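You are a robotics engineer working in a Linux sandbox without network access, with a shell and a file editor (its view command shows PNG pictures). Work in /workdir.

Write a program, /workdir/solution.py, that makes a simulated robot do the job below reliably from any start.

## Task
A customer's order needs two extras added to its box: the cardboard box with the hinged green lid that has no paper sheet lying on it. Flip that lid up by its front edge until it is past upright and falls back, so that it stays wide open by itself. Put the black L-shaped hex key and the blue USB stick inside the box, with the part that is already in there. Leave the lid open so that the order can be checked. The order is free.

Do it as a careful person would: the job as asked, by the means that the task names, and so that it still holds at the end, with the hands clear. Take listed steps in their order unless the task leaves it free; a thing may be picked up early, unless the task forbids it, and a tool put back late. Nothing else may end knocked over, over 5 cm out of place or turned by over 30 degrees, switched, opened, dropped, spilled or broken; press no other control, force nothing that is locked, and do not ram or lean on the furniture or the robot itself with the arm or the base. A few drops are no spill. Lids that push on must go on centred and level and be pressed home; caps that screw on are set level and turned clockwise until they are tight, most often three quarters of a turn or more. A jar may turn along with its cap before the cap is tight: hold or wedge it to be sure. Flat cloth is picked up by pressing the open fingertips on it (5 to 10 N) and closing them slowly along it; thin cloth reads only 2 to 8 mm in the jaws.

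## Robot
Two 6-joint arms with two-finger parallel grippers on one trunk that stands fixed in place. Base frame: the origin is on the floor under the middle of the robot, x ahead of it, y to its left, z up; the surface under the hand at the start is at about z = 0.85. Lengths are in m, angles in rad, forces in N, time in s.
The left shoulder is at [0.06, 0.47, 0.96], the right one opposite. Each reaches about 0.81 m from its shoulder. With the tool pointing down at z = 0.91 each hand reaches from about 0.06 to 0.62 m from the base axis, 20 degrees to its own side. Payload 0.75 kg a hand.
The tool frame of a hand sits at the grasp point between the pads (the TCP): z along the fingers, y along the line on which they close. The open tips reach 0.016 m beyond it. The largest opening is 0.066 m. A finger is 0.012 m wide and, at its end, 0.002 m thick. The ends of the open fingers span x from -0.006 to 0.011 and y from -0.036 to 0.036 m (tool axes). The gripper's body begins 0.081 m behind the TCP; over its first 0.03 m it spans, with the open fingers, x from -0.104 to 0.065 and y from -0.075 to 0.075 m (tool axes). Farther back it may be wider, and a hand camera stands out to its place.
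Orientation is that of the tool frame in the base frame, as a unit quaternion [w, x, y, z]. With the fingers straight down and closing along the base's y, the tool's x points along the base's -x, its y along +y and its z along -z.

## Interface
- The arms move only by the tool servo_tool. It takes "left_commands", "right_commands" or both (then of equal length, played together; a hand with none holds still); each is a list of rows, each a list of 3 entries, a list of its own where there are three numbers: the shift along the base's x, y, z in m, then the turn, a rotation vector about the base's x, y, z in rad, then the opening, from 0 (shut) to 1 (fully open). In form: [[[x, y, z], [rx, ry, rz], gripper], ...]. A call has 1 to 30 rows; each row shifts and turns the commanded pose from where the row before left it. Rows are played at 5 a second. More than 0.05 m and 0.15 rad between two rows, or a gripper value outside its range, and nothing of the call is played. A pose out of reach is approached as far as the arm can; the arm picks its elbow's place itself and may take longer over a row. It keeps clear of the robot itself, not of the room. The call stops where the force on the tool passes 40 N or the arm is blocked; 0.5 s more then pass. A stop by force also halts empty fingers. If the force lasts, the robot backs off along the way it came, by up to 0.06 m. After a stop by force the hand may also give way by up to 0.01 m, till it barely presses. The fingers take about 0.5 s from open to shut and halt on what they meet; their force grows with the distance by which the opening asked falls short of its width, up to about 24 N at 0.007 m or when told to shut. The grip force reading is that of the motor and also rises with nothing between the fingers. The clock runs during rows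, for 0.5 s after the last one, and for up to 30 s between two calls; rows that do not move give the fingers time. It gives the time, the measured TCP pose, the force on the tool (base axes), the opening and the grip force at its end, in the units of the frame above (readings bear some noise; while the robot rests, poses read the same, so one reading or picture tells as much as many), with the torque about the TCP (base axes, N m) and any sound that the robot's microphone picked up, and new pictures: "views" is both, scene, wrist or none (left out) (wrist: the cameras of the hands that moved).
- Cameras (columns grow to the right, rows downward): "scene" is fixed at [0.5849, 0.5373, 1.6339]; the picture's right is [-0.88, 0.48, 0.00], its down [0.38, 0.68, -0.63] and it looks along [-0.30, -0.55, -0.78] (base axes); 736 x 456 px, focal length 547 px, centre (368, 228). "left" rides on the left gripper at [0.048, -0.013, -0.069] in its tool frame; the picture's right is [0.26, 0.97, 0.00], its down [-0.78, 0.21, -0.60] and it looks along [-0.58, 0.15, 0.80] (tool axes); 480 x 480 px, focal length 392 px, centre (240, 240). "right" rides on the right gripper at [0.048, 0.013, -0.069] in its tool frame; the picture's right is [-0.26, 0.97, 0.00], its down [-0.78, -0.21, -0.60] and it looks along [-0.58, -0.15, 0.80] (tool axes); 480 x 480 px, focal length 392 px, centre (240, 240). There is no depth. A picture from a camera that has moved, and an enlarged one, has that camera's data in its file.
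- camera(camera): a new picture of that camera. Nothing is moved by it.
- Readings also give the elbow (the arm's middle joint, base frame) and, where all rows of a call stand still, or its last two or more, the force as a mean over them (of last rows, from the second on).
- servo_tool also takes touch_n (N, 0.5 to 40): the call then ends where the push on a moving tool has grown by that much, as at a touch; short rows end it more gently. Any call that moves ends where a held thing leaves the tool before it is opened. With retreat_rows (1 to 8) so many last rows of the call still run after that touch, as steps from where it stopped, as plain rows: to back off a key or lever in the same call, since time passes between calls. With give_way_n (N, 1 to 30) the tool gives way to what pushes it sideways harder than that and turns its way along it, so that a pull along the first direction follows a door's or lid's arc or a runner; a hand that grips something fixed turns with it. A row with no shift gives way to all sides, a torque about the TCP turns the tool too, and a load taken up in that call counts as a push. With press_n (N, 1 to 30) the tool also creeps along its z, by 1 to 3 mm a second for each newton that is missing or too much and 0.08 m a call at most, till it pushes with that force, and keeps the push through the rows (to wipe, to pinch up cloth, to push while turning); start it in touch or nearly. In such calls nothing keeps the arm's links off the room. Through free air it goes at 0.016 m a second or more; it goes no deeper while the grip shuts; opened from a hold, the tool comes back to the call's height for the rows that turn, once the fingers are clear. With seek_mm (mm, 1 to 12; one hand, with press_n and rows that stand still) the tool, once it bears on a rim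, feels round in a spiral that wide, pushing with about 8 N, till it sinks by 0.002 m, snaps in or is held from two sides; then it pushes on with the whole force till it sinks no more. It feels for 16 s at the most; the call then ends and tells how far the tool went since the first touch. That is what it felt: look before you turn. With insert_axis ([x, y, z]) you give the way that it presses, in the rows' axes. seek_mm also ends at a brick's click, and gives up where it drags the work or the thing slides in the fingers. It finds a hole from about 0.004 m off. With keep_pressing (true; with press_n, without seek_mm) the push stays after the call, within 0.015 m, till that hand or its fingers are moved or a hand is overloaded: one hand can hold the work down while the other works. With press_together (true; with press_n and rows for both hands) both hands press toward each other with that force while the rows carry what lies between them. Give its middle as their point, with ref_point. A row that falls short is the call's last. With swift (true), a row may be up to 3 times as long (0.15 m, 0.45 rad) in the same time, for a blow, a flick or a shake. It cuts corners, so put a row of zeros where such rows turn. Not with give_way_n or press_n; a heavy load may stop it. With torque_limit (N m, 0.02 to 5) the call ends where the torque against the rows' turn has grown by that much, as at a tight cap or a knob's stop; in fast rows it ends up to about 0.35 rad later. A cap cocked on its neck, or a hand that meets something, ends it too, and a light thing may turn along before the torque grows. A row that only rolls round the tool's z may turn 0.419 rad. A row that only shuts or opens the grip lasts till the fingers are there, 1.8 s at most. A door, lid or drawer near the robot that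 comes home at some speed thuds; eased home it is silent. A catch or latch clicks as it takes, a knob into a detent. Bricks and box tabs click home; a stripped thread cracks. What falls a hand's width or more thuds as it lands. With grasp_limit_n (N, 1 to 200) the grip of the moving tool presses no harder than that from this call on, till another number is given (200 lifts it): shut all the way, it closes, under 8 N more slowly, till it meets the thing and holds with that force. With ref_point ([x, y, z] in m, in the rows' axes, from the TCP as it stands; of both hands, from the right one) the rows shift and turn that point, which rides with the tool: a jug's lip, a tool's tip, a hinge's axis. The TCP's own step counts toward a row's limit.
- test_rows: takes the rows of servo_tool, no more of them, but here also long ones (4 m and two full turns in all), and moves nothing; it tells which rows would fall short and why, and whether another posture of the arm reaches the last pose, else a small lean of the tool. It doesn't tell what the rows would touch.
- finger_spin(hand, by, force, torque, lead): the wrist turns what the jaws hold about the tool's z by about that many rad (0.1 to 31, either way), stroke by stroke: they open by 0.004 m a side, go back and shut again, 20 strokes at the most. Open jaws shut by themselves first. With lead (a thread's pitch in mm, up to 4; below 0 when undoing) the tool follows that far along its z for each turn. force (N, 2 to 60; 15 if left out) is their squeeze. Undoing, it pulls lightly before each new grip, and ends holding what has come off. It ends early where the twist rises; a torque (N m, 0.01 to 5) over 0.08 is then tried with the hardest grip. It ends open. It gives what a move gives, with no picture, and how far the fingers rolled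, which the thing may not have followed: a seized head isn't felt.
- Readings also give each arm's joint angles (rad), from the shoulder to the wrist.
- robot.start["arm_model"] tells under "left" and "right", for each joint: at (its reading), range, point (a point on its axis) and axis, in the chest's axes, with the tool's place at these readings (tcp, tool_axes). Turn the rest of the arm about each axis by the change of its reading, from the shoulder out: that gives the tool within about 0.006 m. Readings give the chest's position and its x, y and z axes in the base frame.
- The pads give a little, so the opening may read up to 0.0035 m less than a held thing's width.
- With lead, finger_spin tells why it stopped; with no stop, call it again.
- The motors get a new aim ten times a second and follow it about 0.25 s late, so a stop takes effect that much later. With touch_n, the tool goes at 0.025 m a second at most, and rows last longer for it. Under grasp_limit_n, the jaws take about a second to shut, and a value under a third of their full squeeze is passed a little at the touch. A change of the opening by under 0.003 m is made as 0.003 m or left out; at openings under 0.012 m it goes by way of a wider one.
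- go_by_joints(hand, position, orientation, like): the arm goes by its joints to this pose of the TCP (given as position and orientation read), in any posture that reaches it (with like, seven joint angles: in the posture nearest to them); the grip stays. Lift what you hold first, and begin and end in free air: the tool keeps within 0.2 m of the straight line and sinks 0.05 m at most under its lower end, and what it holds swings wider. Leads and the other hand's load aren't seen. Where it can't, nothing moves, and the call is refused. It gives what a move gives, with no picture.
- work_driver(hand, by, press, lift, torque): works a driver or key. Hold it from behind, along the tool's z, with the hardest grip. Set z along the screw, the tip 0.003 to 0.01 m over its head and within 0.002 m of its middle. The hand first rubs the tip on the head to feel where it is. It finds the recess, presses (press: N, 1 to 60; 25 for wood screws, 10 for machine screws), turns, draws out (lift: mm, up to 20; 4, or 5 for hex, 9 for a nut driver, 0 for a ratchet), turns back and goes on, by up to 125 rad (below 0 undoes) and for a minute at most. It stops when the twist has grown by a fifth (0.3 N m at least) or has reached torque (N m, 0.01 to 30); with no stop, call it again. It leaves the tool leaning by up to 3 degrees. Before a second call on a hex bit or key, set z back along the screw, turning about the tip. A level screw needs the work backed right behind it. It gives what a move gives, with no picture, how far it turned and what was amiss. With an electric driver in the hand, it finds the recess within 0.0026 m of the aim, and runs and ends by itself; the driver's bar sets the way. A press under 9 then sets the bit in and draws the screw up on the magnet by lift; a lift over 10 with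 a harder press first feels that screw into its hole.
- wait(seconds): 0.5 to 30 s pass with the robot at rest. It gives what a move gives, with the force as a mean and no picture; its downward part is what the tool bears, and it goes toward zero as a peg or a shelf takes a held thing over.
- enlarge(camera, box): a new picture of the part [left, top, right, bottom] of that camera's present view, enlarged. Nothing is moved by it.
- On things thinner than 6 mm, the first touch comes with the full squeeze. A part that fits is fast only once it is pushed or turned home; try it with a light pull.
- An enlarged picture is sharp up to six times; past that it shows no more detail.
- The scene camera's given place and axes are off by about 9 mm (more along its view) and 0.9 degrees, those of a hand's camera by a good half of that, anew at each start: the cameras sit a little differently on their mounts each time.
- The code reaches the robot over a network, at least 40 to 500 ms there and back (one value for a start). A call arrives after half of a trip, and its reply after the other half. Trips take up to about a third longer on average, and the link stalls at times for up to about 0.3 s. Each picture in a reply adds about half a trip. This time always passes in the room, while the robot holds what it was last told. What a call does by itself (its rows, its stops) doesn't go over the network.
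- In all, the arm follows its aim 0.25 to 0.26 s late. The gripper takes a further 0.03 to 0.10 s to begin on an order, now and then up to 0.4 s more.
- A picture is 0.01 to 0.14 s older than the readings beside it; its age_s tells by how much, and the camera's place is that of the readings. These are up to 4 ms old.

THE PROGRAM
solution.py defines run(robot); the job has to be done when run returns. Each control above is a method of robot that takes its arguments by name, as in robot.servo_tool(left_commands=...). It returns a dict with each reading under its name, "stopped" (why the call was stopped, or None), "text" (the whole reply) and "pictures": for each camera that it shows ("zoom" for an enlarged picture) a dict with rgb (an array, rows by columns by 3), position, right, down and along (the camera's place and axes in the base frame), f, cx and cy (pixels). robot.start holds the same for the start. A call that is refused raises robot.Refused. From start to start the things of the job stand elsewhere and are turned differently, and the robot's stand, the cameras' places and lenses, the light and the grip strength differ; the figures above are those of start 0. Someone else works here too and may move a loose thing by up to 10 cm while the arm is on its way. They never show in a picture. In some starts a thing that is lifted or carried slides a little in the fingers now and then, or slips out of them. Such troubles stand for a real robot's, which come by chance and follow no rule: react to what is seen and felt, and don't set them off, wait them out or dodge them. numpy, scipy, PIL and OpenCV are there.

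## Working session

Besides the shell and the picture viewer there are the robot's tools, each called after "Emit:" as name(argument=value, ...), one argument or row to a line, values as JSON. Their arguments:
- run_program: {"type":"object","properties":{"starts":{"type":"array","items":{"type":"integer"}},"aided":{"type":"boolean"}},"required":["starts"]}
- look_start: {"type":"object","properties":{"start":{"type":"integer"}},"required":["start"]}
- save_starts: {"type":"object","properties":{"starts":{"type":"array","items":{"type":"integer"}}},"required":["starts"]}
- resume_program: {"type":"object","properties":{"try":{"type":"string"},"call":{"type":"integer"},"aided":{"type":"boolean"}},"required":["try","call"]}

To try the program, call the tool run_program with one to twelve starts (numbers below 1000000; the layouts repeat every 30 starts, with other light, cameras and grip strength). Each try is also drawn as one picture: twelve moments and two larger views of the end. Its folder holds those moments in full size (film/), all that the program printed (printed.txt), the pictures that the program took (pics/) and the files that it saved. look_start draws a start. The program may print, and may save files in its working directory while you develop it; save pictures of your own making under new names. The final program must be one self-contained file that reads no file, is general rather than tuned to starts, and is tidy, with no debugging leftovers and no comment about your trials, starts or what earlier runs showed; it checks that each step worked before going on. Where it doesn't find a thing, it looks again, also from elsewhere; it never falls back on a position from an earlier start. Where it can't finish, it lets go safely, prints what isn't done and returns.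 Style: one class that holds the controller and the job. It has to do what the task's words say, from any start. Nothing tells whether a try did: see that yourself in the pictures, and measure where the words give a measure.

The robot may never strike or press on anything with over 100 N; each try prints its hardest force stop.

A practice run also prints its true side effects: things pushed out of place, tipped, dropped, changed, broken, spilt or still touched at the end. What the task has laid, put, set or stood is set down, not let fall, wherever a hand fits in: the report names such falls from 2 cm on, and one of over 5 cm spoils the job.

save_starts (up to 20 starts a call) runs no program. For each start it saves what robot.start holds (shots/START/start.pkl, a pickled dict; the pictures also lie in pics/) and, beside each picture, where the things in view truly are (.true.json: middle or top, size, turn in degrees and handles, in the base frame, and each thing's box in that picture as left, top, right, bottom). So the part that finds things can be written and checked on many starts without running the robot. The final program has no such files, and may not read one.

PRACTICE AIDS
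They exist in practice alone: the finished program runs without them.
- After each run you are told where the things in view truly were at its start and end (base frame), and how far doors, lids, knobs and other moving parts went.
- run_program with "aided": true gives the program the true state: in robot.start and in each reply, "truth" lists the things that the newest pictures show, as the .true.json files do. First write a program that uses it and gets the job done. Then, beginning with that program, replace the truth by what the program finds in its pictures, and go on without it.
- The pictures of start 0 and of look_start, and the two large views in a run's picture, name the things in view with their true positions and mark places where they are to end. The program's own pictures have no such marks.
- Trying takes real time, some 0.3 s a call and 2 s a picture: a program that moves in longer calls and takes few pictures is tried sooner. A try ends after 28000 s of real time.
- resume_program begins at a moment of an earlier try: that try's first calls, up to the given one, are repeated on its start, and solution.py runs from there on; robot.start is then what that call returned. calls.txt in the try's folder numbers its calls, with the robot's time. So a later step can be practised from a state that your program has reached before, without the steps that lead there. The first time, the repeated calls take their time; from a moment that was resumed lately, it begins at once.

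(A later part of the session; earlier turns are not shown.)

```bash
cd /workdir; cat dev/p3.py
```

```text
    # ------------------------------------------------------------------ seeing

    def look(self, camera):
        """A new picture as colour channels, with its camera and the part that the fingers leave free."""
        picture = self.robot.camera(camera=camera)["pictures"][camera]
        rgb = cv2.GaussianBlur(picture["rgb"].astype(np.float32), (0, 0), 0.7)
        light = rgb.sum(axis=2)
        white = np.median(rgb[light >= np.percentile(light, 75)], axis=0)
        r, g, b = np.moveaxis(rgb / np.maximum(white, 1), 2, 0)
        dark = -0.5 * np.log((r + g + b) / 3 + 0.2)
        green = (g - r - 2 * np.maximum(b - g, 0)) / (g + r + 0.2)
        blue = 1.5 * (b - g - 0.3 * np.abs(g - r)) / (b + g + 0.2)
        tan = 2 * (r - b) / (r + b + 0.3)
        eye = np.array(picture["position"], float)
        view = SimpleNamespace(
            image=np.dstack([dark, np.maximum(green, 0), np.maximum(blue, 0), tan]).astype(np.float32),
            free=np.pad(np.ones(np.subtract(light.shape, 4), np.float32), 2),
            eye=eye, axes=np.array([picture["right"], picture["down"], picture["along"]], float).T,
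            f=picture["f"], centre=np.array([picture["cx"], picture["cy"]]) - 0.5,
            hand=camera if camera in HANDS else None, tcp=eye, tilt=np.zeros(3))
        if view.hand:
            self.ride_on_hand(view)
        return view

    def ride_on_hand(self, view):
        """Give a hand's view its true place on the hand and the hand's tilt, and mask the fingers."""
        arm = self.arms[view.hand]
        if arm.camera is None:
            tcp, tool = self.pose(view.hand)
            arm.camera = tool.T @ (view.eye - tcp), tool.T @ view.axes
        view.tool = view.axes @ arm.camera[1].T
        view.tcp = view.eye - view.tool @ arm.camera[0]
        view.gap = self.gap(view.hand)
        if view.gap > FULL_GAP - 0.002 and not arm.calibrated:
            self.calibrate(view)
        lines = self.finger_lines(view, arm.camera_shift)
        for end, inner, outer in (lines[:3], lines[3:, ::-1]):
            shape = np.int32([end[0], end[1], outer[0], outer[0] + 12 * (outer[1] - outer[0]),
                              inner[1] + 12 * (inner[0] - inner[1])])
            cv2.fillPoly(view.free, [shape], 0)
            cv2.polylines(view.free, [shape], True, 0, 12)
        view.eye, view.tilt = view.eye + view.tool @ arm.camera_shift, arm.tilt

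    @staticmethod
    def pixels(view, points, tilt=None):
        """Where points show, with the hand tilted about its TCP from where it is read."""
        tilted = (points - view.tcp) @ turn(view.tilt if tilt is None else tilt) + view.tcp
        seen = (tilted - view.eye) @ view.axes
        return view.centre + view.f * seen[..., :2] / np.maximum(seen[..., 2:], 1e-3)

    @staticmethod
    def sample(image, pixels):
        pixels = pixels.astype(np.float32)
        return cv2.remap(image, pixels[..., 0], pixels[..., 1], cv2.INTER_LINEAR)

    def finger_lines(self, view, shift):
        """Where the end, inner and outer edge of each finger show if the camera is off by shift."""
        half = view.gap / 2 + 0.0003
        near, far = np.array([0.0098, half, 0.016]), np.array([-0.0003, half, 0.016])
        outer = near + [0, 0.0013, 0]
        finger = np.array([[far, near], [far + [-0.0109, 0.0027, -0.035], far],
                           [outer, outer + [0.0053, 0.0102, -0.025]]])
        both = np.concatenate([finger * [1, -1, 1], finger[:, ::-1]])
        return self.pixels(view, (both - shift) @ view.tool.T + view.tcp, np.zeros(3))

    def calibrate(self, view):
        """Find the camera's place on its mount from the open fingers, which stay dark in every view."""
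        arm = self.arms[view.hand]
        arm.darkness = np.minimum(arm.darkness, view.image[..., [DARK, DARK]])
        steady = SimpleNamespace(image=arm.darkness, free=view.free)
        shift, strength = self.align(steady, lambda x: self.finger_lines(view, x), [[DARK]] * 6,
                                     np.zeros(3), [0.004, 0.003, 0.006], (50, 20, 8, 4))
        strength = np.sort(np.nan_to_num(strength))
        if strength[1] > 0.4:
            arm.camera_shift, arm.calibrated = shift, strength[0] > 0.55

    def find_edge(self, view, line, channels, reach):
        """The straight edge within reach of line whose left is highest in one of the channels."""
        a, b = line
        length = np.linalg.norm(b - a)
        points = a + np.linspace(0.06, 0.94, int(np.clip(length / 3, 8, 60)))[:, None] * (b - a)
        seen = self.sample(view.free, points[None])[0] > 0.99
        if length < 4 or seen.sum() < 5:
            return None
        left = np.array([b[1] - a[1], a[0] - b[0]]) / length
        points = points[seen]
        step = max(reach / 14, 0.25)
        steps, half = int(np.ceil(reach / step)), max(1.5, step) * left
        grid = points[:, None] + np.arange(-steps, steps + 1)[:, None] * step * left
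        rise = self.sample(view.image, grid + half) - self.sample(view.image, grid - half)
        rise = np.tanh(rise[..., channels].max(axis=2) / 0.15) * (self.sample(view.free, grid) > 0.99)
        run = np.linalg.norm(points - points[0], axis=1)
        first, last = np.mgrid[:2 * steps + 1, :2 * steps + 1].reshape(2, -1)
        slight = np.abs(first - last) * step <= max(1, 0.2 * run[-1])
        first, last = first[slight], last[slight]
        columns = np.rint(first[:, None] + (last - first)[:, None] * run / run[-1]).astype(int)
        score = rise[np.arange(len(points)), columns].mean(axis=1)
        best = np.argmax(score * (1 - 0.15 * ((first - steps) ** 2 + (last - steps) ** 2) / steps ** 2))
        return np.array([grid[0, first[best]], grid[-1, last[best]]]), max(score[best], 0), seen.mean() * length

    def align(self, view, lines, channels, guess, spread, reaches):
        """Fit the values of lines() to the view; also gives how well each edge shows (NaN: hidden)."""
        offset = np.zeros(len(guess))
        for reach in reaches:
            found = [self.find_edge(view, line, wanted, reach)
                     for line, wanted in zip(lines(guess + offset * spread), channels)]
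            strength = np.array([edge[1] if edge else np.nan for edge in found])
            used = np.flatnonzero(strength > 0)
            if not len(used):
                break
            ends = np.array([found[k][0] for k in used])
            weight = np.array([min(found[k][1] / 0.4, 1) * min(found[k][2] / 60, 2) ** 0.5 for k in used])
            soft = max(reach / 3, 1.5)

            def errors(values):
                model = lines(guess + values * spread)[used]
                along, off = model[:, 1] - model[:, 0], ends - model[:, :1]
                miss = off[..., 0] * along[:, 1:] - off[..., 1] * along[:, :1]
                miss /= np.linalg.norm(along, axis=1)[:, None] * soft
                miss = np.sign(miss) * np.sqrt(np.log1p(miss ** 2)) * soft / max(1, reach / 8)
                return np.r_[(weight[:, None] * miss).ravel(), values]

            offset = least_squares(errors, offset, max_nfev=30).x
        return guess + offset * spread, strength

    def search(self, view, thing, near, within, level=TABLE):
        """The likeliest places of a thing on the table, best first, from the view seen from above."""
        grid = thing.grid
        rim = int((np.abs(thing.forms[0][..., :2]).max() * 1.5 + thing.outside) / grid) + 2
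        xs, ys = (near[k] + grid * np.arange(-int(within[k] / grid) - rim, int(within[k] / grid) + rim + 1)
                  for k in (0, 1))
        plane = np.stack(np.meshgrid(xs, ys, [level + thing.forms[0][0, 0, 2]], indexing="ij"), axis=-1)
        pixels = self.pixels(view, plane[:, :, 0])
        free = self.sample(view.free, pixels) > 0.99
        top = self.sample(view.image, pixels) * free[..., None]
        image = np.ascontiguousarray(top[..., thing.channels[0]])
        high = cv2.dilate(image, np.ones((3, 3), np.uint8)) if thing in (KEY, KEY_ARM) else image
        low = image
        if thing in (KEY, STICK):  # they lie on the pale table, so a dark or blue surround speaks against them
            low = image + np.maximum(top[..., DARK] - 0.12, 0) + (top[..., BLUE] if thing is KEY else 0)
        size = int(thing.width / grid / 2) // 2 * 2 + 1
        likely = (cv2.dilate(image, np.ones((size, size), np.uint8))
                  - cv2.erode(low, np.ones((3 * size + 4, 3 * size + 4), np.uint8)))
        seeds = np.flatnonzero(np.pad(((likely > 0.5 * thing.contrast) & free)[rim:-rim, rim:-rim], rim))
        best, choice = np.zeros(len(seeds)), np.zeros((len(seeds), 2), int)
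        for f, edges in enumerate(thing.forms):
            a, b = edges[:, :1, :2], edges[:, 1:, :2]
            length = np.linalg.norm(b - a, axis=2, keepdims=True)
            left, short = (b - a)[..., ::-1] * [-1, 1] / length, length < 0.01
            points = a + (b - a) * np.where(short, 0.5, np.linspace(0.2, 0.8, 4)[:, None])
            probes = np.array([points + (thing.inside + 0.004 * short) * left,
                               points - (thing.outside + 0.002 * short) * left])
            for y, yaw in enumerate(thing.yaws):
                cells = np.rint(probes @ about_z(yaw)[:2, :2].T / grid).astype(int) @ [len(ys), 1]
                inside, outside = cells[..., None] + seeds
                rise = np.tanh((high.take(inside) - low.take(outside)) / thing.contrast)
                shown = np.where(free.take(inside) & free.take(outside), rise, 0.35).mean(axis=1)
                score = 0.75 * shown.mean(axis=0) + 0.25 * shown.min(axis=0)
                choice[score > best] = f, y
                best = np.maximum(best, score)
        spots, places = plane.reshape(-1, 3)[seeds] * [1, 1, 0] + level * UP, []
        while len(places) < 4 and best.max(initial=0) > 0:
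            k = np.argmax(best)
            places.append(SimpleNamespace(at=spots[k], yaw=thing.yaws[choice[k, 1]], tilt=view.tilt,
                                          edges=thing.forms[choice[k, 0]], score=best[k]))
            best[np.linalg.norm(spots - spots[k], axis=1) < 0.05] = 0
        return places

    def fit(self, view, thing, place):
        """Refine a place together with the hand's true tilt, so that it is right as seen from the TCP."""
        edges, channels = place.edges, [thing.channels] * len(place.edges)
        if thing is SHUT_BOX and self.local(place, view.eye)[0] < -BOX_X - 0.04:
            edges, channels = np.concatenate([edges, WALL_EDGES]), channels + [[DARK]] * 3

        def lines(x):
            return self.pixels(view, edges @ about_z(x[3]).T + x[:3], [x[4], x[5], 0])

        guess = np.r_[place.at, place.yaw, place.tilt[:2]]
        spread = np.array([0.04, 0.04, 0.012, 0.3, thing.tilt, thing.tilt])
        fits = []
        for reaches in ((28, 12, 4, 3), (14, 6, 3), (7, 3, 3)):
            x, strength = self.align(view, lines, channels, guess, spread, reaches)
            strength = strength[:len(place.edges)]
            seen = np.isfinite(strength)
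            shown = strength[seen] if seen.any() else np.zeros(1)
            score = 0.6 * shown.mean() + 0.4 * shown.min() - 0.015 * np.sum(((x - guess) / spread) ** 2)
            fits.append(SimpleNamespace(at=x[:3], yaw=x[3], tilt=np.r_[x[4:], 0], edges=place.edges,
                                        view=view, hidden=np.sum(~seen), score=score - 0.05 * np.sum(~seen)))
        return max(fits, key=lambda fitted: fitted.score)

    def spot(self, view, thing, lead, within=0.13):
        """The fitted place of a thing that shows at or near a lead, or None."""
        rough = self.search(view, thing, lead.at, (within, within))
        rough = [place for place in rough if place.score > 0.6 * max(rough[0].score, thing.likely)]
        fits = [self.fit(view, thing, place) for place in rough + [changed(lead, tilt=view.tilt)]]
        fits = [fitted for fitted in fits if fitted.score > thing.sure and abs(fitted.at[2] - TABLE) < 0.035]
        return max(fits, key=lambda fitted: fitted.score, default=None)

    def between_fingers(self, view, thing, place):
        """The fitted place of a thing that the fingers are about to take, or None if it is not there."""
        for aside in (0, 0.008, -0.008, 0.016, -0.016):
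            close = self.fit(view, thing, changed(place, at=self.placed(place, [0, aside, 0])))
            if close.score > 0.5 and np.linalg.norm(close.at - place.at) < 0.03:
                return close
        return None

    def share_of_top(self, view, box, channel, least):
        """The share of the box's top, or of its opening, that shows a colour."""
        top = np.meshgrid(np.arange(-BOX_X, BOX_X, 0.002), np.arange(-BOX_Y, BOX_Y, 0.002), [BOX_Z])
        pixels = self.pixels(view, self.placed(box, np.stack(top, axis=-1)[:, :, 0]), box.tilt)
        return np.mean(self.sample(view.image, pixels)[..., channel] > least)

    def lid_angle(self, box):
        """The lid's angle in degrees, from the view that the box was fitted in; None if it does not show."""
        view = box.view
        if self.share_of_top(view, box, GREEN, 0.1) > 0.3:
            return 0
        angles = np.arange(100, 181, 2.5)
        hinge, half = np.array([BOX_X, 0, BOX_Z]), np.array([0, BOX_Y, 0])
        scores = []
        for angle in np.radians(angles):
            end = hinge + LID * np.array([-np.cos(angle), 0, np.sin(angle)])
            edges = np.array([[hinge - half, end - half], [end - half, end + half], [end + half, hinge + half]])
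            lines = self.pixels(view, self.placed(box, edges), box.tilt)
            found = [edge for line in lines if (edge := self.find_edge(view, line, [TAN, DARK], 2.5))]
            scores.append(sum(edge[1] * edge[2] for edge in found) / max(sum(edge[2] for edge in found), 150))
        return angles[np.argmax(scores)] if max(scores) > 0.25 else None

    @staticmethod
    def placed(place, points):
        """Points of a thing in the base frame."""
        return np.asarray(points) @ about_z(place.yaw).T + place.at

    @staticmethod
    def local(place, points):
        """Points of the base frame in a thing's own frame."""
        return (np.asarray(points) - place.at) @ about_z(place.yaw)
```

```bash
cd /workdir; cat dev/p4.py
```

```text
    # ------------------------------------------------------------------ getting about

    def move(self, hand, tcp, tool=None, **options):
        if not self.go(hand, tcp, tool, **options):
            raise RuntimeError(f"the {hand} arm was stopped on its way")

    def stretch(self, hand, tcp, tool):
        """By how much a pose lies beyond easy reach."""
        return np.linalg.norm(tcp - HAND * tool[:, 2] - self.arms[hand].shoulder) - REACH

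    def reaching(self, hand, tcp, tool):
        """These tool axes, with the fingers leaning outward as far as it takes to reach the point."""
        axis = np.cross(tcp - self.arms[hand].shoulder, UP)
        for lean in np.radians(np.arange(0, 60, 2)):
            leaned = turn(lean * axis / np.linalg.norm(axis)) @ tool
            if self.stretch(hand, tcp, leaned) < 0:
                break
        return leaned

    def rise(self, hand, height):
        """Straight up, to at least this height above the table."""
        for _ in range(3):
            tcp, tool = self.pose(hand)
            if tcp[2] > TABLE + height - 0.012:
                return
            tcp[2] = TABLE + height
            self.go(hand, tcp, self.reaching(hand, tcp, tool))

    def travel(self, hand, tcp, tool, **options):
        """Go to a pose with the empty hand, over everything on the table, and open it on the way."""
        if np.linalg.norm(tcp - self.pose(hand)[0]) > 0.04:
            self.rise(hand, 0.135)
        self.arms[hand].opening = 1.0
        self.move(hand, tcp, self.reaching(hand, tcp, tool), step=0.04, **options)
        if self.gap(hand) < FULL_GAP - 0.002:
            self.hold(hand, 3)

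    def park(self, hand):
        """Out of the other hand's way and, once the box is known, looking at it."""
        side = SIDE[hand]
        if self.box is None:
            tcp, tool = np.array([0.25, 0.4 * side, TABLE + 0.25]), DOWN
        else:
            tcp, tool = self.box.at + [-0.05, 0.31 * side, 0.24], facing(-1.4 * side, 0.2)
        if np.linalg.norm(tcp - self.pose(hand)[0]) > 0.04:
            self.rise(hand, 0.19)
            self.travel(hand, tcp, tool)

    def nearer_hand(self, point, hand=None):
        """The hand that has the shorter way to a point; a hand that is at work stays, if it can."""
        return min(HANDS, key=lambda one: np.linalg.norm(point - self.arms[one].shoulder) - 0.06 * (one == hand))

    def leads(self, thing):
        """Rough places of a thing: where it was last, then from the scene camera, then from the hands."""
        if self.last_seen.get(thing.name):
            yield self.last_seen[thing.name]
        for camera in ("scene",) + HANDS:
            for hand in HANDS:
                self.park(hand)
            yield from self.likely_places(self.look(camera), thing)
        for x, y, yaw in SURVEY:
            for hand in HANDS:
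                self.park(OTHER[hand])
                self.travel(hand, np.array([x, y * SIDE[hand], TABLE + 0.25]), facing(yaw * SIDE[hand]))
                yield from self.likely_places(self.look(hand), thing)

    def likely_places(self, view, thing):
        """Where a view shows the thing, anywhere on the part of the table that the arms work on."""
        middle = 0.0 if self.box is None else self.box.at[1]
        places = [place for place in self.search(view, thing, (0.39, middle), (0.21, 0.47))[:2]
                  if place.score > thing.likely]
        if thing is SHUT_BOX:  # a sheet that lies on a lid hides its green
            places.sort(key=lambda place: -place.score * self.share_of_top(view, place, GREEN, 0.03))
        return places

    def locate(self, thing, close_look):
        """Follow the leads until a close look shows the thing; None if none does."""
        tried = []
        for lead in self.leads(thing):
            if sum(np.linalg.norm(lead.at - point) < 0.04 for point in tried) < 2:
                tried.append(lead.at)
                place = close_look(lead)
                if place:
                    self.last_seen[thing.name] = place
                    return place
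        return None

    # ------------------------------------------------------------------ the lid

    def lid_hand(self, box):
        hand = "left" if box.at[1] > -0.03 else "right"
        self.park(OTHER[hand])
        return hand

    def look_at_shut_box(self, lead):
        hand = self.lid_hand(lead)
        for offset in ([-0.07, 0, 0.19], [-0.1, 0.02, 0.21], [-0.04, -0.02, 0.22]):
            self.travel(hand, self.placed(lead, offset), facing(lead.yaw, 0.09))
            box = self.spot(self.look(hand), SHUT_BOX, lead)
            if box and not box.hidden and np.linalg.norm(box.at - lead.at) < 0.05:
                self.arms[hand].tilt = box.tilt
                return box
            lead = box or lead
        return None

    def lid_tool(self, hand, box):
        """Tool axes that lean toward the box enough to reach all along the lid's way."""
        for pitch in np.radians([35, 42, 50, 58]):
            tool = facing(box.yaw, pitch)
            if self.stretch(hand, self.placed(box, [0.02, 0, BOX_Z + 0.11]), tool) < 0:
                break
        return tool

    def lift_lid(self, box, attempt):
        """Draw the fingertips up the front wall, so that they take the lid's front edge along."""
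        hand = box.view.hand
        tool = self.lid_tool(hand, box)
        self.move(hand, self.placed(box, [-0.1, 0, 0.135]), tool, within=0.006)
        box = self.fit(self.look(hand), SHUT_BOX, box)
        if box.score < SHUT_BOX.sure:
            raise RuntimeError("the box is no longer where it was")
        self.move(hand, self.placed(box, [-0.092, 0, 0.085]), tool, within=0.006)
        close = self.fit(self.look(hand), SHUT_BOX, box)
        if close.score < 0.3:
            raise RuntimeError("the box is no longer where it was")
        if close.score > SHUT_BOX.sure and np.linalg.norm(close.at - box.at) < 0.012:
            box = close
        self.arms[hand].tilt = box.tilt
        hook = turn(box.tilt) @ tool @ HOOK

        def hook_at(x, z):
            return self.placed(box, [x, 0, z]) - hook, tool

        # The box gives way a little, and keeps the lid's edge against the fingertips.
        bite, creep = 0.0065 + 0.001 * attempt, 0.012 + 0.001 * attempt
        self.move(hand, *hook_at(-BOX_X - 0.012, BOX_Z - 0.02), within=0.003)
        path = [hook_at(-BOX_X - 0.012 + t * (0.01 + bite), BOX_Z - 0.02 + 0.008 * t) for t in np.linspace(0.2, 1, 5)]
        path += [hook_at(BOX_X + bite + creep * angle - LID * np.cos(angle), BOX_Z + (LID - 0.002) * np.sin(angle))
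                 for angle in np.radians(np.arange(-4, LIFT + 1, 2))]
        self.follow(hand, path)
        box.at = self.placed(box, [bite + 0.7 * creep, 0, 0])
        self.box = self.last_seen[OPEN_BOX.name] = self.last_seen[SHUT_BOX.name] = box
        edge = self.pose(hand)[0]
        self.move(hand, edge + about_z(box.yaw) @ [-0.018, 0, 0.01], tool)
        self.move(hand, edge + about_z(box.yaw) @ [-0.06, 0, 0.0], tool)

    def swing_lid(self, end):
        """Go in under the raised front edge and carry the lid over, until it lies back."""
        box, hand = self.box, self.box.view.hand
        tool = self.lid_tool(hand, box)

        def tip_at(angle, radius):
            point = self.placed(box, [BOX_X - radius * np.cos(angle), 0, BOX_Z + radius * np.sin(angle)])
            axes = self.reaching(hand, point + 0.012 * UP, tool)
            return point - turn(self.arms[hand].tilt) @ axes @ HOOK, axes

        x, y, _ = self.local(box, self.pose(hand)[0])
        if x > -0.03 or abs(y) > 0.03:
            self.travel(hand, self.placed(box, [-0.12, 0, 0.19]), tool)
        self.move(hand, *tip_at(np.radians(18), 0.14))
        self.follow(hand, [tip_at(np.radians(20), 0.115), tip_at(np.radians(23), 0.1)]
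                    + [tip_at(angle, 0.082) for angle in np.radians(np.arange(end, 29, -6)[::-1])])
        tcp, axes = self.pose(hand)
        tcp = tcp + about_z(box.yaw) @ [-0.04, 0, 0.075]
        self.move(hand, tcp, self.reaching(hand, tcp, axes))

    def look_into_box(self, hand, lead):
        """Look at the box from the hand's side; the place that this gives tells the lid's angle too."""
        self.park(OTHER[hand])
        side, found = SIDE[hand], None
        for x, y, z in ((0.005, 0.12, 0.19), (-0.015, 0.15, 0.22), (0.025, 0.11, 0.23), (-0.02, 0.2, 0.25)):
            self.rise(hand, 0.19)
            self.travel(hand, lead.at * [1, 1, 0] + about_z(lead.yaw) @ [x, y * side, TABLE + z],
                        facing(lead.yaw - side * np.pi / 2))
            box = self.spot(self.look(hand), OPEN_BOX, lead)
            if box and not box.hidden and np.linalg.norm((box.at - lead.at)[:2]) < 0.045:
                found, self.arms[hand].tilt = box, box.tilt
                box.lid = self.lid_angle(box)
                if box.lid is not None:
                    break
            lead = box or lead
        return found

    def check_lid(self, hand):
        """Find the box anew with this hand and give the lid's angle: 0 if no open box shows, 90 if no lid does."""
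        box = self.locate(OPEN_BOX, partial(self.look_into_box, hand))
        if box is None:
            return 0
        self.box = self.last_seen[SHUT_BOX.name] = box
        return 90 if box.lid is None else box.lid

    def open_box(self, hand):
        """See with this hand that the lid lies wide open, after opening it if it does not."""
        why = "the lid does not stay open"
        for attempt in range(TRIES):
            try:
                angle = 0 if self.box is None else self.check_lid(hand)
                if angle >= WIDE_OPEN - 4 * attempt:
                    return
                shut = self.locate(SHUT_BOX, self.look_at_shut_box) if angle == 0 else None
                if shut:
                    self.lift_lid(shut, attempt)
                elif self.box is None:
                    why = f"the {SHUT_BOX.name} was not found"
                    break
                elif self.lid_hand(self.box) != self.box.view.hand:
                    self.check_lid(self.lid_hand(self.box))
                self.swing_lid(min(SWING + 2 * attempt, 164))
            except RuntimeError as setback:
                why = str(setback)
        raise RuntimeError(why)

    # ------------------------------------------------------------------ the extras

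    def clearance(self, tcp, tool, gap):
        """How far the fingers and the gripper's body keep from the box and its open lid."""
        back = np.linspace(0, 0.09, 6)
        fingers = [[x, side * (gap / 2 + 0.002 + 0.3 * h), 0.016 - h]
                   for h in back for x in (0.01 + 0.2 * h, -0.3 * h) for side in (-1, 1)]
        body = [[x, y, -0.081] for x in np.linspace(-0.104, 0.065, 6) for y in np.linspace(-0.075, 0.075, 5)]
        points = self.local(self.box, np.array(fingers + body) @ tool.T + tcp)
        blocks = (([-BOX_X, -BOX_Y, 0], [BOX_X, BOX_Y, BOX_Z]),
                  ([BOX_X, -BOX_Y, 0], [BOX_X + 0.085, BOX_Y, BOX_Z + 0.022]),
                  ([BOX_X + 0.085, -BOX_Y, 0], [BOX_X + LID, BOX_Y, BOX_Z + 0.045]))
        return min(np.maximum(low - points, points - high).max(axis=1).min() for low, high in blocks)

    def choose_grasp(self, hand, thing, place, attempt=0):
        """The most upright grasp that is in reach and clear of the box: how far along, the yaw, the axes."""
        options = []
        for along, flip in product(thing.grips, (0, np.pi)):
            point = self.placed(place, [along, 0, 0]) * [1, 1, 0] + TABLE * UP
            yaw = (place.yaw + flip + np.pi) % (2 * np.pi) - np.pi
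            if not -2.35 < SIDE[hand] * yaw < 1.75:
                continue
            for pitch, roll in product((0, 0.14, -0.14, 0.28, -0.28, 0.45, -0.45, 0.62, -0.62),
                                       (0, 0.1, -0.1, 0.2, -0.2, 0.35, -0.35, 0.5, -0.5)):
                tool = about_z(yaw) @ turn([roll, -pitch, 0]) @ DOWN
                tcp = point - tool @ TIP
                cost = (abs(pitch) + 2 * abs(roll) + 0.05 * abs(yaw + 0.8 * SIDE[hand])
                        + 15 * abs(along - thing.grips[attempt // 2 % 3])
                        + 60 * max(self.stretch(hand, tcp + 0.025 * UP, tool), 0))
                if cost < min([option[0] for option in options], default=np.inf):
                    cost += 40 * max(0.006 - self.clearance(tcp, tool, thing.opening), 0)
                    options.append((cost, along, yaw, tool))
        return min(options, key=lambda option: option[0])[1:]

    def look_at_extra(self, thing, hand, lead):
        """The place of a thing, once nearly all of its outline shows from close above; else None."""
        hand = self.nearer_hand(lead.at, hand)
        self.park(OTHER[hand])
        close = True
        for back in (0.035, 0.05, 0.05, 0.02):
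            yaw = self.choose_grasp(hand, thing, lead)[1]
            offset = about_z(yaw) @ [-back, 0, TABLE + (0.135 if close else 0.2)]
            self.travel(hand, lead.at * [1, 1, 0] + offset, facing(yaw))
            found = self.spot(self.look(hand), thing, lead)
            if close and found and found.hidden < 2 and np.linalg.norm((found.at - lead.at)[:2]) < 0.04:
                return found
            if not (close or found):
                break
            lead, close = found or lead, found is not None
        return None

    def holds(self, hand, thing):
        return thing.held[0] < self.gap(hand) < thing.held[1] and self.arms[hand].opening == 0

    def touch_down(self, hand, force=2):
        """Feel the way down until the hand, or what it holds, sinks no more."""
        for _ in range(10):
            height = self.pose(hand)[0][2]
            self.hold(hand, 6, press_n=force, insert_axis=[0, 0, -1])
            if height - self.pose(hand)[0][2] < 0.0012:
                break

    def pick(self, hand, thing, place, attempt):
        """Take the thing off the table; gives how it is held."""
        along, _, axes = self.choose_grasp(hand, thing, place, attempt)
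        tool = turn(-self.arms[hand].tilt) @ axes
        lowest = -min((axes @ [x, side * thing.opening / 2, 0.016])[2] for x in (0, 0.01) for side in (-1, 1))

        def tips_at(height):
            return self.placed(place, [along, 0, 0]) - (axes @ TIP) * [1, 1, 0] + (lowest + height) * UP

        self.arms[hand].opening = thing.opening / FULL_GAP
        self.move(hand, tips_at(0.11), self.reaching(hand, tips_at(0.11), tool))
        for _ in range(3):
            self.move(hand, tips_at(0.028), tool, within=0.004, step=0.02)
            before, place = place, self.between_fingers(self.look(hand), thing, place)
            if place is None:
                raise RuntimeError(f"the {thing.name} is no longer where it was")
            if abs(self.local(before, place.at)[1]) < 0.006:
                break
        self.move(hand, tips_at(0.014), tool, within=0.003, step=0.007)
        self.move(hand, tips_at(0.003), tool, step=0.006)
        self.touch_down(hand, 2 + attempt // 2)
        if not self.hold(hand, 4, gap=0):
            self.hold(hand, 4)
        tcp, tool = self.pose(hand)
        if not self.holds(hand, thing):
            raise RuntimeError(f"the fingers missed the {thing.name}")
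        return SimpleNamespace(tcp=tcp, tool=tool, place=place)

    def choose_berth(self, hand, thing, grasp):
        """The pose that lays the thing on the part in the box, along the box's length."""
        place, options = grasp.place, []
        middle = (place.edges.min(axis=(0, 1)) + place.edges.max(axis=(0, 1))) / 2
        berth = self.placed(self.box, [thing.berth[0], SIDE[hand] * thing.berth[1], 0])
        for heading in (np.pi / 2, -np.pi / 2):
            spin = about_z(self.box.yaw + heading - place.yaw)
            yaw = self.lean_and_yaw(spin @ grasp.tool)[2]
            if -2.35 < SIDE[hand] * yaw < 2.1:
                origin = berth - about_z(self.box.yaw + heading) @ [-0.5 * middle[0], middle[1], 0]
                tcp = np.r_[(origin + spin @ (grasp.tcp - place.at))[:2], grasp.tcp[2] + PART_TOP]
                tool = self.reaching(hand, tcp + 0.01 * UP, spin @ grasp.tool)
                lean = np.linalg.norm(angle_axis(tool @ (spin @ grasp.tool).T))
                options.append((lean + 0.05 * abs(yaw - self.lean_and_yaw(grasp.tool)[2]), lean, tcp, tool, spin))
        _, lean, tcp, tool, spin = min(options, key=lambda option: option[0])
        droop = np.sin(lean) * np.abs(place.edges[..., 0]).max()
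        return tcp + (spin @ grasp.tool - tool) @ TIP + droop * UP, tool

    def carry(self, hand, thing, tcp, tool, **options):
        moved = self.go(hand, tcp, self.reaching(hand, tcp, tool), **options)
        if not self.holds(hand, thing):
            raise RuntimeError(f"the {thing.name} slipped out of the fingers")
        if not moved:
            raise RuntimeError(f"the {hand} arm was stopped on its way")

    def watch_box(self, hand):
        """The box as the other hand sees it from where it waits, or None."""
        return self.spot(self.look(OTHER[hand]), OPEN_BOX, self.box, 0.15)

    def put_in_box(self, hand, thing, grasp, watched):
        """Carry the thing low over the table and the side wall, and lay it down; watched is the box as it stood."""
        berth, tool = self.choose_berth(hand, thing, grasp)
        beside = self.placed(self.box, [0.02, np.sign(self.local(self.box, grasp.tcp)[1]) * (BOX_Y + 0.09), 0])
        height = berth[2] + BOX_Z - PART_TOP + 0.015
        self.carry(hand, thing, grasp.tcp + 0.012 * UP, grasp.tool, step=0.006)
        self.carry(hand, thing, np.r_[beside[:2], grasp.tcp[2] + 0.03], tool)
        self.carry(hand, thing, np.r_[beside[:2], height], tool, within=0.005, step=0.015)
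        self.carry(hand, thing, np.r_[berth[:2], height], tool)
        now = watched and self.watch_box(hand)
        if now and np.linalg.norm((now.at - watched.at)[:2]) > 0.02:
            raise RuntimeError("the box is no longer where it was")
        self.carry(hand, thing, np.r_[berth[:2], height], tool, within=0.005)
        self.carry(hand, thing, berth + 0.006 * UP, tool, step=0.01)
        self.touch_down(hand)
        if self.pose(hand)[0][2] > berth[2] + 0.016:
            raise RuntimeError(f"the {thing.name} did not go down into the box")
        self.let_go(hand)

    def put_down(self, hand, tcp, tool):
        """Lay what the hand holds on the table, from above."""
        self.rise(hand, 0.135)
        for height in (0.12, 0.012):
            self.go(hand, tcp + height * UP, self.reaching(hand, tcp + height * UP, tool), step=0.02)
        self.touch_down(hand)

    def let_go(self, hand):
        self.hold(hand, 3, gap=self.gap(hand) + 0.011)
        tcp, tool = self.pose(hand)
        self.go(hand, tcp + 0.03 * UP, self.reaching(hand, tcp + 0.03 * UP, tool), step=0.01)
        self.rise(hand, 0.135)

    def fetch(self, thing, place, attempt, watched):
        """One try at taking the thing to the box. It ends with the hand empty and raised."""
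        hand, grasp = place.view.hand, None
        try:
            grasp = self.pick(hand, thing, place, attempt)
            self.lifted.add(thing.name)
            self.put_in_box(hand, thing, grasp, watched)
        except RuntimeError:
            if grasp and self.holds(hand, thing):
                self.put_down(hand, grasp.tcp, grasp.tool)
            elif grasp:
                place.at = np.r_[self.pose(hand)[0][:2], TABLE]
            self.let_go(hand)
            raise

    def shows_inside(self, thing):
        """Whether the latest look into the box shows the thing in it."""
        box = self.box
        if thing is STICK:
            return self.share_of_top(box.view, box, BLUE, 0.12) > 0.005
        places = self.search(changed(box.view, tilt=box.tilt), KEY_ARM, box.at, (0.037, 0.016), box.at[2] + PART_TOP)
        return bool(places) and places[0].score > KEY_ARM.likely

    def across_wall(self):
        """The point of the nearer side wall's rim that something lies across in the latest look, or None."""
        box, view = self.box, self.box.view
        side, xs = SIDE[view.hand], np.arange(0.005 - BOX_X, BOX_X - 0.005, 0.001)
        band = np.meshgrid(xs, side * (BOX_Y + np.array([0.003, 0.005])), [BOX_Z])
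        pixels = self.pixels(view, self.placed(box, np.stack(band, axis=-1)[:, :, 0]), box.tilt)
        dark = (self.sample(view.image, pixels)[..., DARK] * self.sample(view.free, pixels)).min(axis=0)
        covered = xs[dark > np.median(dark) + 0.2]
        return self.placed(box, [np.median(covered), side * BOX_Y, BOX_Z]) if len(covered) > 1 else None

    def take_off_wall(self, hand, thing, point):
        """Take a thing that has slipped onto the box's rim, and lay it beside the box."""
        axes = self.reaching(hand, point + 0.03 * UP, facing(self.box.yaw - SIDE[hand] * np.pi / 2))
        tool, tcp = turn(-self.arms[hand].tilt) @ axes, point - axes @ TIP
        self.arms[hand].opening = (thing.opening + 0.008) / FULL_GAP
        self.move(hand, tcp + 0.045 * UP, tool, within=0.003)
        self.go(hand, tcp, tool, step=0.008)
        self.hold(hand, 4, gap=0)
        if self.holds(hand, thing):
            spot = self.placed(self.box, [0.03, SIDE[hand] * (BOX_Y + 0.12), 0])
            self.last_seen[thing.name].at = spot = np.r_[spot[:2], TABLE]
            self.put_down(hand, spot - axes @ TIP, tool)
        self.let_go(hand)

    def pack(self, thing):
        """Put the thing into the box, and see it there."""
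        why = f"the {thing.name} does not show in the box"
        lead = self.last_seen[thing.name] = next(self.leads(thing), None)
        hand = self.nearer_hand((lead or self.box).at)
        for attempt in count():
            self.open_box(hand)
            caught = self.across_wall() if thing.name in self.lifted else None
            if thing.name in self.lifted and caught is None and self.shows_inside(thing):
                return
            if attempt == TRIES:
                raise RuntimeError(why)
            try:
                if caught is not None:
                    self.take_off_wall(hand, thing, caught)
                    continue
                watched = self.watch_box(hand)
                place = self.locate(thing, partial(self.look_at_extra, thing, hand))
                if place is None:
                    break
                if np.all(np.abs(self.local(self.box, place.at)[:2]) < (BOX_X, BOX_Y)):
                    return
                if place.view.hand == hand:
                    self.fetch(thing, place, attempt, watched)
                hand = place.view.hand
            except RuntimeError as setback:
                why = str(setback)
        raise RuntimeError(f"the {thing.name} shows neither on the table nor in the box")

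    # ------------------------------------------------------------------ the job

    @staticmethod
    def carry_out(name, step, *arguments):
        """Do a step, and say so if it has to be given up."""
        try:
            step(*arguments)
        except RuntimeError as trouble:
            print(f"Not done: {name}: {trouble}.")
            return False
        return True

    def run(self):
        for hand in HANDS:
            self.look(hand)
        if self.carry_out("opening the lid", self.open_box, "left"):
            for thing in (KEY, STICK):
                self.carry_out(f"putting the {thing.name} into the box", self.pack, thing)
        else:
            print(f"Not done: putting the {KEY.name} and the {STICK.name} into the box.")
        for hand in HANDS:
            self.carry_out(f"taking the {hand} hand away", self.park, hand)


def run(robot):
    Job(robot).run()
```

```bash
cd /workdir; ls runs | tail -30; cat dev/dropsum.sh dev/drop.py dev/dbg.py dev/mk.sh dev/common.py
```

```text
019_start71
019_start76
019_start82
019_start87
020_start100
020_start101
020_start102
020_start103
020_start104
020_start105
020_start106
020_start107
020_start108
020_start109
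020_start110
020_start111
021_start106
025_start106
025_start62
025_start70
026_start106
026_start109
026_start229
026_start256
026_start259
026_start39
027_start61
027_start63
027_start64
027_start66
for d in /workdir/runs/$1*; do echo == $(basename $d) $(cat $d/printed.txt | cut -c1-150); python - <<P
import re
o=[]
for l in open('$d/dbg.txt'):
    i=l[1:].split()[0]
    if 'DROP' in l: n=l.split('DROP')[1].split()[0].lower(); o.append('\n  '+i+l.split('DROP')[1].strip()); w=True
    elif o and '] open_box' in l and w:
        b=[float(x) for x in re.search(r'box\[(.*?)\]',l[12:])[1].split()]; m=re.search(n+r'\[(.*?)\]t(\S+)',l); p=[float(x) for x in m[1].split()]
        o.append(f'at {p[0]-b[0]:.0f},{p[1]-b[1]:.0f},{p[2]:.0f} t{m[2]}'); w=False
    elif o and '] take_off_wall' in l: o.append(i+':took'); w=True
    elif o and '] shows_inside' in l: o.append(i+':in'+l.split('->')[1].strip()[0])
    elif o and '] > put_down' in l: o.append('held')
    elif o and '] ! ' in l and 'dropped' not in l: o.append(i+':'+l.split('! ')[1][:40].strip())
    elif o and 'STOP' in l: o.append(i+':'+l.split('STOP')[1][:60])
print(' '.join(o)[1:])
P
done


_Logged = Job
class Job(_Logged):
    plan = None
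    def carry(s, hand, thing, tcp, tool, **o):
        if s.plan is None:
            g = np.random.default_rng(int(abs(s.robot.start['left_joint angles'][1] * 1e3) + s.robot.start['pictures']['scene']['f'] * 10))
            s.plan = {KEY.name: [g.uniform(0.0, 0.04), g.uniform(-0.02, 0.0), g.uniform(-0.05, -0.02)], STICK.name: [g.uniform(0, 0.02), g.uniform(-0.025, 0.0)]}
        a, b = s.local(s.box, s.pose(hand)[0]), s.local(s.box, tcp)
        if abs(a[1]) > BOX_Y + 0.06 and abs(b[1]) < 0.05 and s.plan[thing.name]:
            off = s.plan[thing.name].pop(0); t = (np.sign(a[1]) * (BOX_Y + off) - a[1]) / (b[1] - a[1])
            s.go(hand, s.placed(s.box, a + t * (b - a)), tool); s.hold(hand, 3, gap=s.gap(hand) + 0.012)
            s.say('DROP', thing.name, round(off * 1e3))
            raise RuntimeError('dropped')
        return super().carry(hand, thing, tcp, tool, **o)


# ---- development only
_JobBase = Job
class Job(_JobBase):
    LOG = []
    def say(s, *a):
        s.LOG.append(f"[{len(s.robot.log)-1} {s.state['clock']:.0f}s] " + ' '.join(str(x) for x in a))
    def tr(s):
        T = s.robot.truth; o = ''
        if 'large stock box' in T: o += f" box{np.round(np.array(T['large stock box']['centre'][:2])*1e3)} lid {T['large stock box lid']['now']}"
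        for n in ('hex key', 'usb stick'):
            if n in T: o += f" {n[:3]}{np.round(np.array(T[n]['centre'])*1e3)}t{T[n].get('tilt')}"
        return o
def _fmt(x):
    if isinstance(x, SimpleNamespace):
        if hasattr(x, 'name'): return x.name
        if hasattr(x, 'image'): return 'view'
        if hasattr(x, 'at'): return f"<{x.at*1e3} yaw {np.degrees(x.yaw):.0f} tilt {np.degrees(x.tilt[:2])} s {x.score:.2f} h {getattr(x,'hidden','-')}>"
        return 'ns'
    if isinstance(x, np.ndarray): return str(x*1e3) if x.ndim == 1 else 'R' + str(np.degrees(Job.lean_and_yaw(x)))
    if isinstance(x, (tuple, list)): return '(' + ', '.join(_fmt(y) for y in x) + ')'
    if callable(x): return ''
    if isinstance(x, float): return f'{x:.3f}'
    return str(x)
def _wrap(name):
    f = getattr(_JobBase, name)
    def g(s, *a, **k):
        if name in _ENTER: s.say('>', name, _fmt(a))
        try: r = f(s, *a, **k)
        except RuntimeError as e: s.say('!', name, e, s.tr()); raise
        extra = ''
        if name in ('touch_down', 'let_go', 'hold', 'carry', 'pick'):
            h = a[0]; extra = f"tcp {s.pose(h)[0]*1e3} gap {s.gap(h)*1e3:.1f} F {np.array(s.state[h+'_ft_force'])}"
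        if name == 'play':
            if not r: s.say('STOP', s.state['stopped'], np.array(s.state[a[0]+'_ft_force']))
            return r
        if name == 'fit' and s.quiet: return r
        s.say(name, _fmt(a) if name not in _ENTER else '', '->', _fmt(r), extra, s.tr() if name in _ENTER else '')
        return r
    setattr(Job, name, g)
Job.quiet = False
_ENTER = ('lift_lid', 'swing_lid', 'pick', 'put_in_box', 'pack', 'open_box', 'locate', 'put_down', 'take_off_wall')
for _n in _ENTER + ('fit', 'spot', 'lid_angle', 'likely_places', 'choose_grasp', 'choose_berth', 'touch_down', 'let_go', 'hold', 'carry', 'play', 'shows_inside', 'watch_box', 'share_of_top', 'between_fingers', 'across_wall'):
    if hasattr(_JobBase, _n): _wrap(_n)
def run(robot):
    np.set_printoptions(precision=1, suppress=True, linewidth=200)
    rb = Recorder(robot)
    try: Job(rb).run()
    finally:
        rb.save(); open('dbg.txt', 'w').write('\n'.join(Job.LOG) + '\n')
cd /workdir/dev; cat p1.py p2.py p3.py p4.py > final.py
if [ "$1" = final ]; then cp final.py ../solution.py; else cat final.py rec.py dbg.py > ../solution.py; fi
python -c "exec(open('/workdir/solution.py').read())"
import pickle, json, numpy as np, cv2
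def load(s):
    return pickle.load(open(f'/workdir/shots/{s}/start.pkl','rb'))
def truth(s):
    T={}
    for c in ('scene','left','right'):
        for t in json.load(open(f'/workdir/shots/{s}/pics/000_{c}.true.json'))['things']:
            T.setdefault(t['name'],t)
    return T
def save(p,rgb): cv2.imwrite(p,cv2.cvtColor(rgb,cv2.COLOR_RGB2BGR))
def sheet(ims,cols):
    h=max(i.shape[0] for i in ims); w=max(i.shape[1] for i in ims)
    rows=(len(ims)+cols-1)//cols
    S=np.zeros((rows*h,cols*w,3),np.uint8)
    for k,i in enumerate(ims):
        S[k//cols*h:k//cols*h+i.shape[0],k%cols*w:k%cols*w+i.shape[1]]=i
    return S
def label(im,t):
    im=np.ascontiguousarray(im).copy()
    cv2.putText(im,str(t),(4,18),cv2.FONT_HERSHEY_SIMPLEX,0.6,(255,0,255),2); return im
def log(run):
    L=pickle.load(open(f'/workdir/runs/{run}/log.pkl','rb'))
    for e in L:
        for p in e[2]['pictures'].values(): p['rgb']=cv2.imdecode(p['rgb'],1)
    return L
```

```bash
cd /workdir; d=$(ls -d runs/027*63*); echo $d; ls $d; grep -n "" $d/dbg.txt | sed -n 1,10p; awk '{print}' $d/dbg.txt | grep -nE "^ ?(22[0-9]|2[3-6][0-9])\b" | head -80
```

```text
runs/027_start63
calls.txt
dbg.txt
film
film.png
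log.pkl
pics
printed.txt
solution.py
1:[2 0s] > open_box (left)
2:[2 0s] > locate (box with the green lid, )
3:[5 5s] share_of_top (view, <[370.  60. 850.] yaw 0 tilt [0. 0.] s 1.00 h ->, 1, 0.030) -> 0.960  
4:[5 5s] share_of_top (view, <[374. 112. 850.] yaw -12 tilt [0. 0.] s 0.36 h ->, 1, 0.030) -> 0.646  
5:[5 5s] likely_places (view, box with the green lid) -> (<[370.  60. 850.] yaw 0 tilt [0. 0.] s 1.00 h ->, <[374. 112. 850.] yaw -12 tilt [0. 0.] s 0.36 h ->)  
6:[7 8s] fit (view, box with the green lid, <[366.  48. 850.] yaw -6 tilt [0. 0.] s 0.78 h ->) -> <[358.7  45.8 850.1] yaw 1 tilt [1.6 1.4] s 0.90 h 0>  
7:[7 8s] fit (view, box with the green lid, <[366. 100. 850.] yaw -12 tilt [0. 0.] s 0.55 h ->) -> <[358.8 103.3 852.3] yaw 0 tilt [1.6 0.6] s 0.26 h 0>  
8:[7 8s] fit (view, box with the green lid, <[382.  -4. 850.] yaw 24 tilt [0. 0.] s 0.47 h ->) -> <[381.9 -34.2 846.2] yaw 7 tilt [-2.6 -1.2] s 0.17 h 1>  
9:[7 8s] fit (view, box with the green lid, <[370.  60. 850.] yaw 0 tilt [0. 0.] s 1.00 h ->) -> <[357.5  46.2 847.3] yaw 1 tilt [1.3 2.3] s 0.45 h 0>  
10:[7 8s] spot (view, box with the green lid, <[370.  60. 850.] yaw 0 tilt [0. 0.] s 1.00 h ->) -> <[358.7  45.8 850.1] yaw 1 tilt [1.6 1.4] s 0.90 h 0>  
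```

```bash
cd /workdir; d=runs/027_start63; awk '{i=substr($1,2)+0; if(i>=225 && i<=268) print}' $d/dbg.txt | grep -v "] fit" | cut -c1-260; ls $d/pics | awk -F_ '$1>=228 && $1<=270' | grep png
```

```text
[225 367s] carry (right, USB stick, [ 373.4 -148.2  943.1], R[  2.7  -0.6 -93.5]) -> None tcp [ 373.9 -147.9  943.9] gap 16.7 F [-1.7  0.4 -8. ] 
[227 371s] hold (right, 3) -> True tcp [357.7 -73.2 946.2] gap 28.9 F [2.2 2.1 1.3] 
[227 371s] DROP USB stick 13
[227 371s] ! put_in_box dropped  box[365.  27.] lid 165.0 hex[391.  96. 906.]t161 usb[372. -68. 854.]t0
[228 372s] hold (right, 3) -> True tcp [358.2 -72.2 945.9] gap 39.7 F [7.3 9.7 3.6] 
[230 375s] let_go (right) -> None tcp [356.2 -69.  983.8] gap 39.7 F [-1.1 -1.4 -8.8] 
[230 375s] > open_box (right)
[230 375s] > locate (open box, )
[233 383s] spot (view, open box, <[364.9  26.8 846.9] yaw -4 tilt [-0.5 -0.9] s 0.96 h 0>) -> <[365.7  26.6 846.8] yaw -4 tilt [-0.4 -1.1] s 0.96 h 0>  
[233 383s] share_of_top (view, <[365.7  26.6 846.8] yaw -4 tilt [-0.4 -1.1] s 0.96 h 0>, 1, 0.100) -> 0.000  
[233 383s] lid_angle (<[365.7  26.6 846.8] yaw -4 tilt [-0.4 -1.1] s 0.96 h 0>) -> 165.000  
[233 383s] locate  -> <[365.7  26.6 846.8] yaw -4 tilt [-0.4 -1.1] s 0.96 h 0>   box[365.  27.] lid 165.0 hex[391.  96. 906.]t161 usb[372. -68. 854.]t0
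[233 383s] open_box  -> None   box[365.  27.] lid 165.0 hex[391.  96. 906.]t161 usb[372. -68. 854.]t0
[233 383s] across_wall () -> None  
[233 383s] share_of_top (view, <[365.7  26.6 846.8] yaw -4 tilt [-0.4 -1.1] s 0.96 h 0>, 2, 0.120) -> 0.000  
[233 383s] shows_inside (USB stick) -> False  
[234 383s] spot (view, open box, <[365.7  26.6 846.8] yaw -4 tilt [-0.4 -1.1] s 0.96 h 0>, 0.150) -> <[376.   19.  840.3] yaw -2 tilt [0.1 1.3] s 0.89 h 0>  
[234 383s] watch_box (right) -> <[376.   19.  840.3] yaw -2 tilt [0.1 1.3] s 0.89 h 0>  
[234 383s] > locate (USB stick, )
[234 383s] choose_grasp (right, USB stick, <[357.7 -73.2 850. ] yaw 135 tilt [-0.3 -0.5] s 0.79 h 0>) -> (-0.010, -0.789, R[  0.   -0.  -45.2])  
[236 390s] spot (view, USB stick, <[357.7 -73.2 850. ] yaw 135 tilt [-0.3 -0.5] s 0.79 h 0>) -> None  
[236 390s] choose_grasp (right, USB stick, <[357.7 -73.2 850. ] yaw 135 tilt [-0.3 -0.5] s 0.79 h 0>) -> (-0.010, -0.789, R[  0.   -0.  -45.2])  
[238 391s] spot (view, USB stick, <[357.7 -73.2 850. ] yaw 135 tilt [-0.3 -0.5] s 0.79 h 0>) -> None  
[240 396s] likely_places (view, USB stick) -> ()  
[241 396s] likely_places (view, USB stick) -> (<[553.5 247.1 850. ] yaw 0 tilt [1.2 1.5] s 0.48 h ->)  
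[241 396s] choose_grasp (left, USB stick, <[553.5 247.1 850. ] yaw 0 tilt [1.2 1.5] s 0.48 h ->) -> (0.000, 0.000, R[ 0. -0. -0.])  
[243 401s] spot (view, USB stick, <[553.5 247.1 850. ] yaw 0 tilt [1.2 1.5] s 0.48 h ->) -> None  
[243 401s] choose_grasp (left, USB stick, <[553.5 247.1 850. ] yaw 0 tilt [1.2 1.5] s 0.48 h ->) -> (0.000, 0.000, R[ 0. -0. -0.])  
[245 403s] spot (view, USB stick, <[553.5 247.1 850. ] yaw 0 tilt [1.2 1.5] s 0.48 h ->) -> None  
[247 407s] likely_places (view, USB stick) -> (<[381.  -64.9 850. ] yaw 0 tilt [-0.4 -1.1] s 0.49 h ->)  
[247 407s] choose_grasp (right, USB stick, <[381.  -64.9 850. ] yaw 0 tilt [-0.4 -1.1] s 0.49 h ->) -> (0.000, 0.000, R[ 0. -0. -0.])  
[249 410s] spot (view, USB stick, <[381.  -64.9 850. ] yaw 0 tilt [-0.4 -1.1] s 0.49 h ->) -> <[379.4 -74.3 836.5] yaw -3 tilt [-0.8 -0.4] s 0.73 h 0>  
[249 410s] locate  -> <[379.4 -74.3 836.5] yaw -3 tilt [-0.8 -0.4] s 0.73 h 0>   box[365.  27.] lid 165.0 hex[391.  96. 906.]t161 usb[372. -68. 854.]t0
[249 410s] > pick (right, USB stick, <[379.4 -74.3 836.5] yaw -3 tilt [-0.8 -0.4] s 0.73 h 0>, 1)
[249 410s] choose_grasp (right, USB stick, <[379.4 -74.3 836.5] yaw -3 tilt [-0.8 -0.4] s 0.73 h 0>, 1) -> (0.000, -0.057, R[ 0.  -0.  -3.3])  
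[252 414s] between_fingers (view, USB stick, <[379.4 -74.3 836.5] yaw -3 tilt [-0.8 -0.4] s 0.73 h 0>) -> <[377.8 -70.8 847.6] yaw -3 tilt [-0.9  0.8] s 0.63 h 0>  
[255 419s] hold (right, 6) -> True tcp [382.4 -69.7 868.2] gap 37.6 F [ 0.9 -1.2 10. ] 
[255 419s] touch_down (right, 2) -> None tcp [382.4 -69.7 868.2] gap 37.6 F [ 0.9 -1.2 10. ] 
[256 425s] hold (right, 4) -> True tcp [382.2 -68.1 868.1] gap 19.8 F [ 0.3 -0.9  8.2] 
[256 425s] pick  -> ns tcp [382.2 -68.1 868.1] gap 19.8 F [ 0.3 -0.9  8.2]  box[365.  27.] lid 165.0 hex[389.  92. 905.]t161 usb[372. -67. 855.]t0
[256 425s] > put_in_box (right, USB stick, ns, <[376.   19.  840.3] yaw -2 tilt [0.1 1.3] s 0.89 h 0>)
[256 425s] choose_berth (right, USB stick, ns) -> ([343.4  11.3 906.7], R[  2.9  -2.1 -93.9])  
[257 426s] carry (right, USB stick, [382.2 -68.1 880.1], R[ 1.1  1.2 -3.4]) -> None tcp [380.8 -70.2 870.1] gap 19.8 F [ -5.9  -5.9 -12.4] 
[258 430s] carry (right, USB stick, [ 374.3 -148.3  898.1], R[  2.9  -2.1 -93.9]) -> None tcp [ 371.  -148.6  885. ] gap 20.7 F [ 16.7  17.4 -13.3] 
[259 432s] carry (right, USB stick, [ 374.3 -148.3  944.7], R[  2.9  -2.1 -93.9]) -> None tcp [ 377.1 -150.8  944.3] gap 20.5 F [  1.1   1.7 -20.3] 
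[261 435s] hold (right, 3) -> True tcp [351.4 -39.2 958.9] gap 32.7 F [-4.9 -7.5 -4.2] 
[261 435s] DROP USB stick -16
[261 435s] ! put_in_box dropped  box[439. -20.] lid 165.0 hex[461. -31. 902.]t174 usb[327. -37. 854.]t0
[262 436s] hold (right, 3) -> True tcp [352.2 -37.9 961.9] gap 43.7 F [-3.8 -7.3 -4.6] 
[263 438s] let_go (right) -> None tcp [353.7 -37.7 992.3] gap 43.7 F [-1.9 -1.1 -7.8] 
[263 438s] > open_box (right)
[263 438s] > locate (open box, )
[266 446s] spot (view, open box, <[365.7  26.6 846.8] yaw -4 tilt [-0.4 -1.1] s 0.96 h 0>) -> None  
[268 448s] spot (view, open box, <[365.7  26.6 846.8] yaw -4 tilt [-0.4 -1.1] s 0.96 h 0>) -> None  
229_right.png
232_left.png
236_right.png
240_left.png
243_right.png
245_scene.png
247_right.png
248_left.png
250_right.png
254_right.png
```

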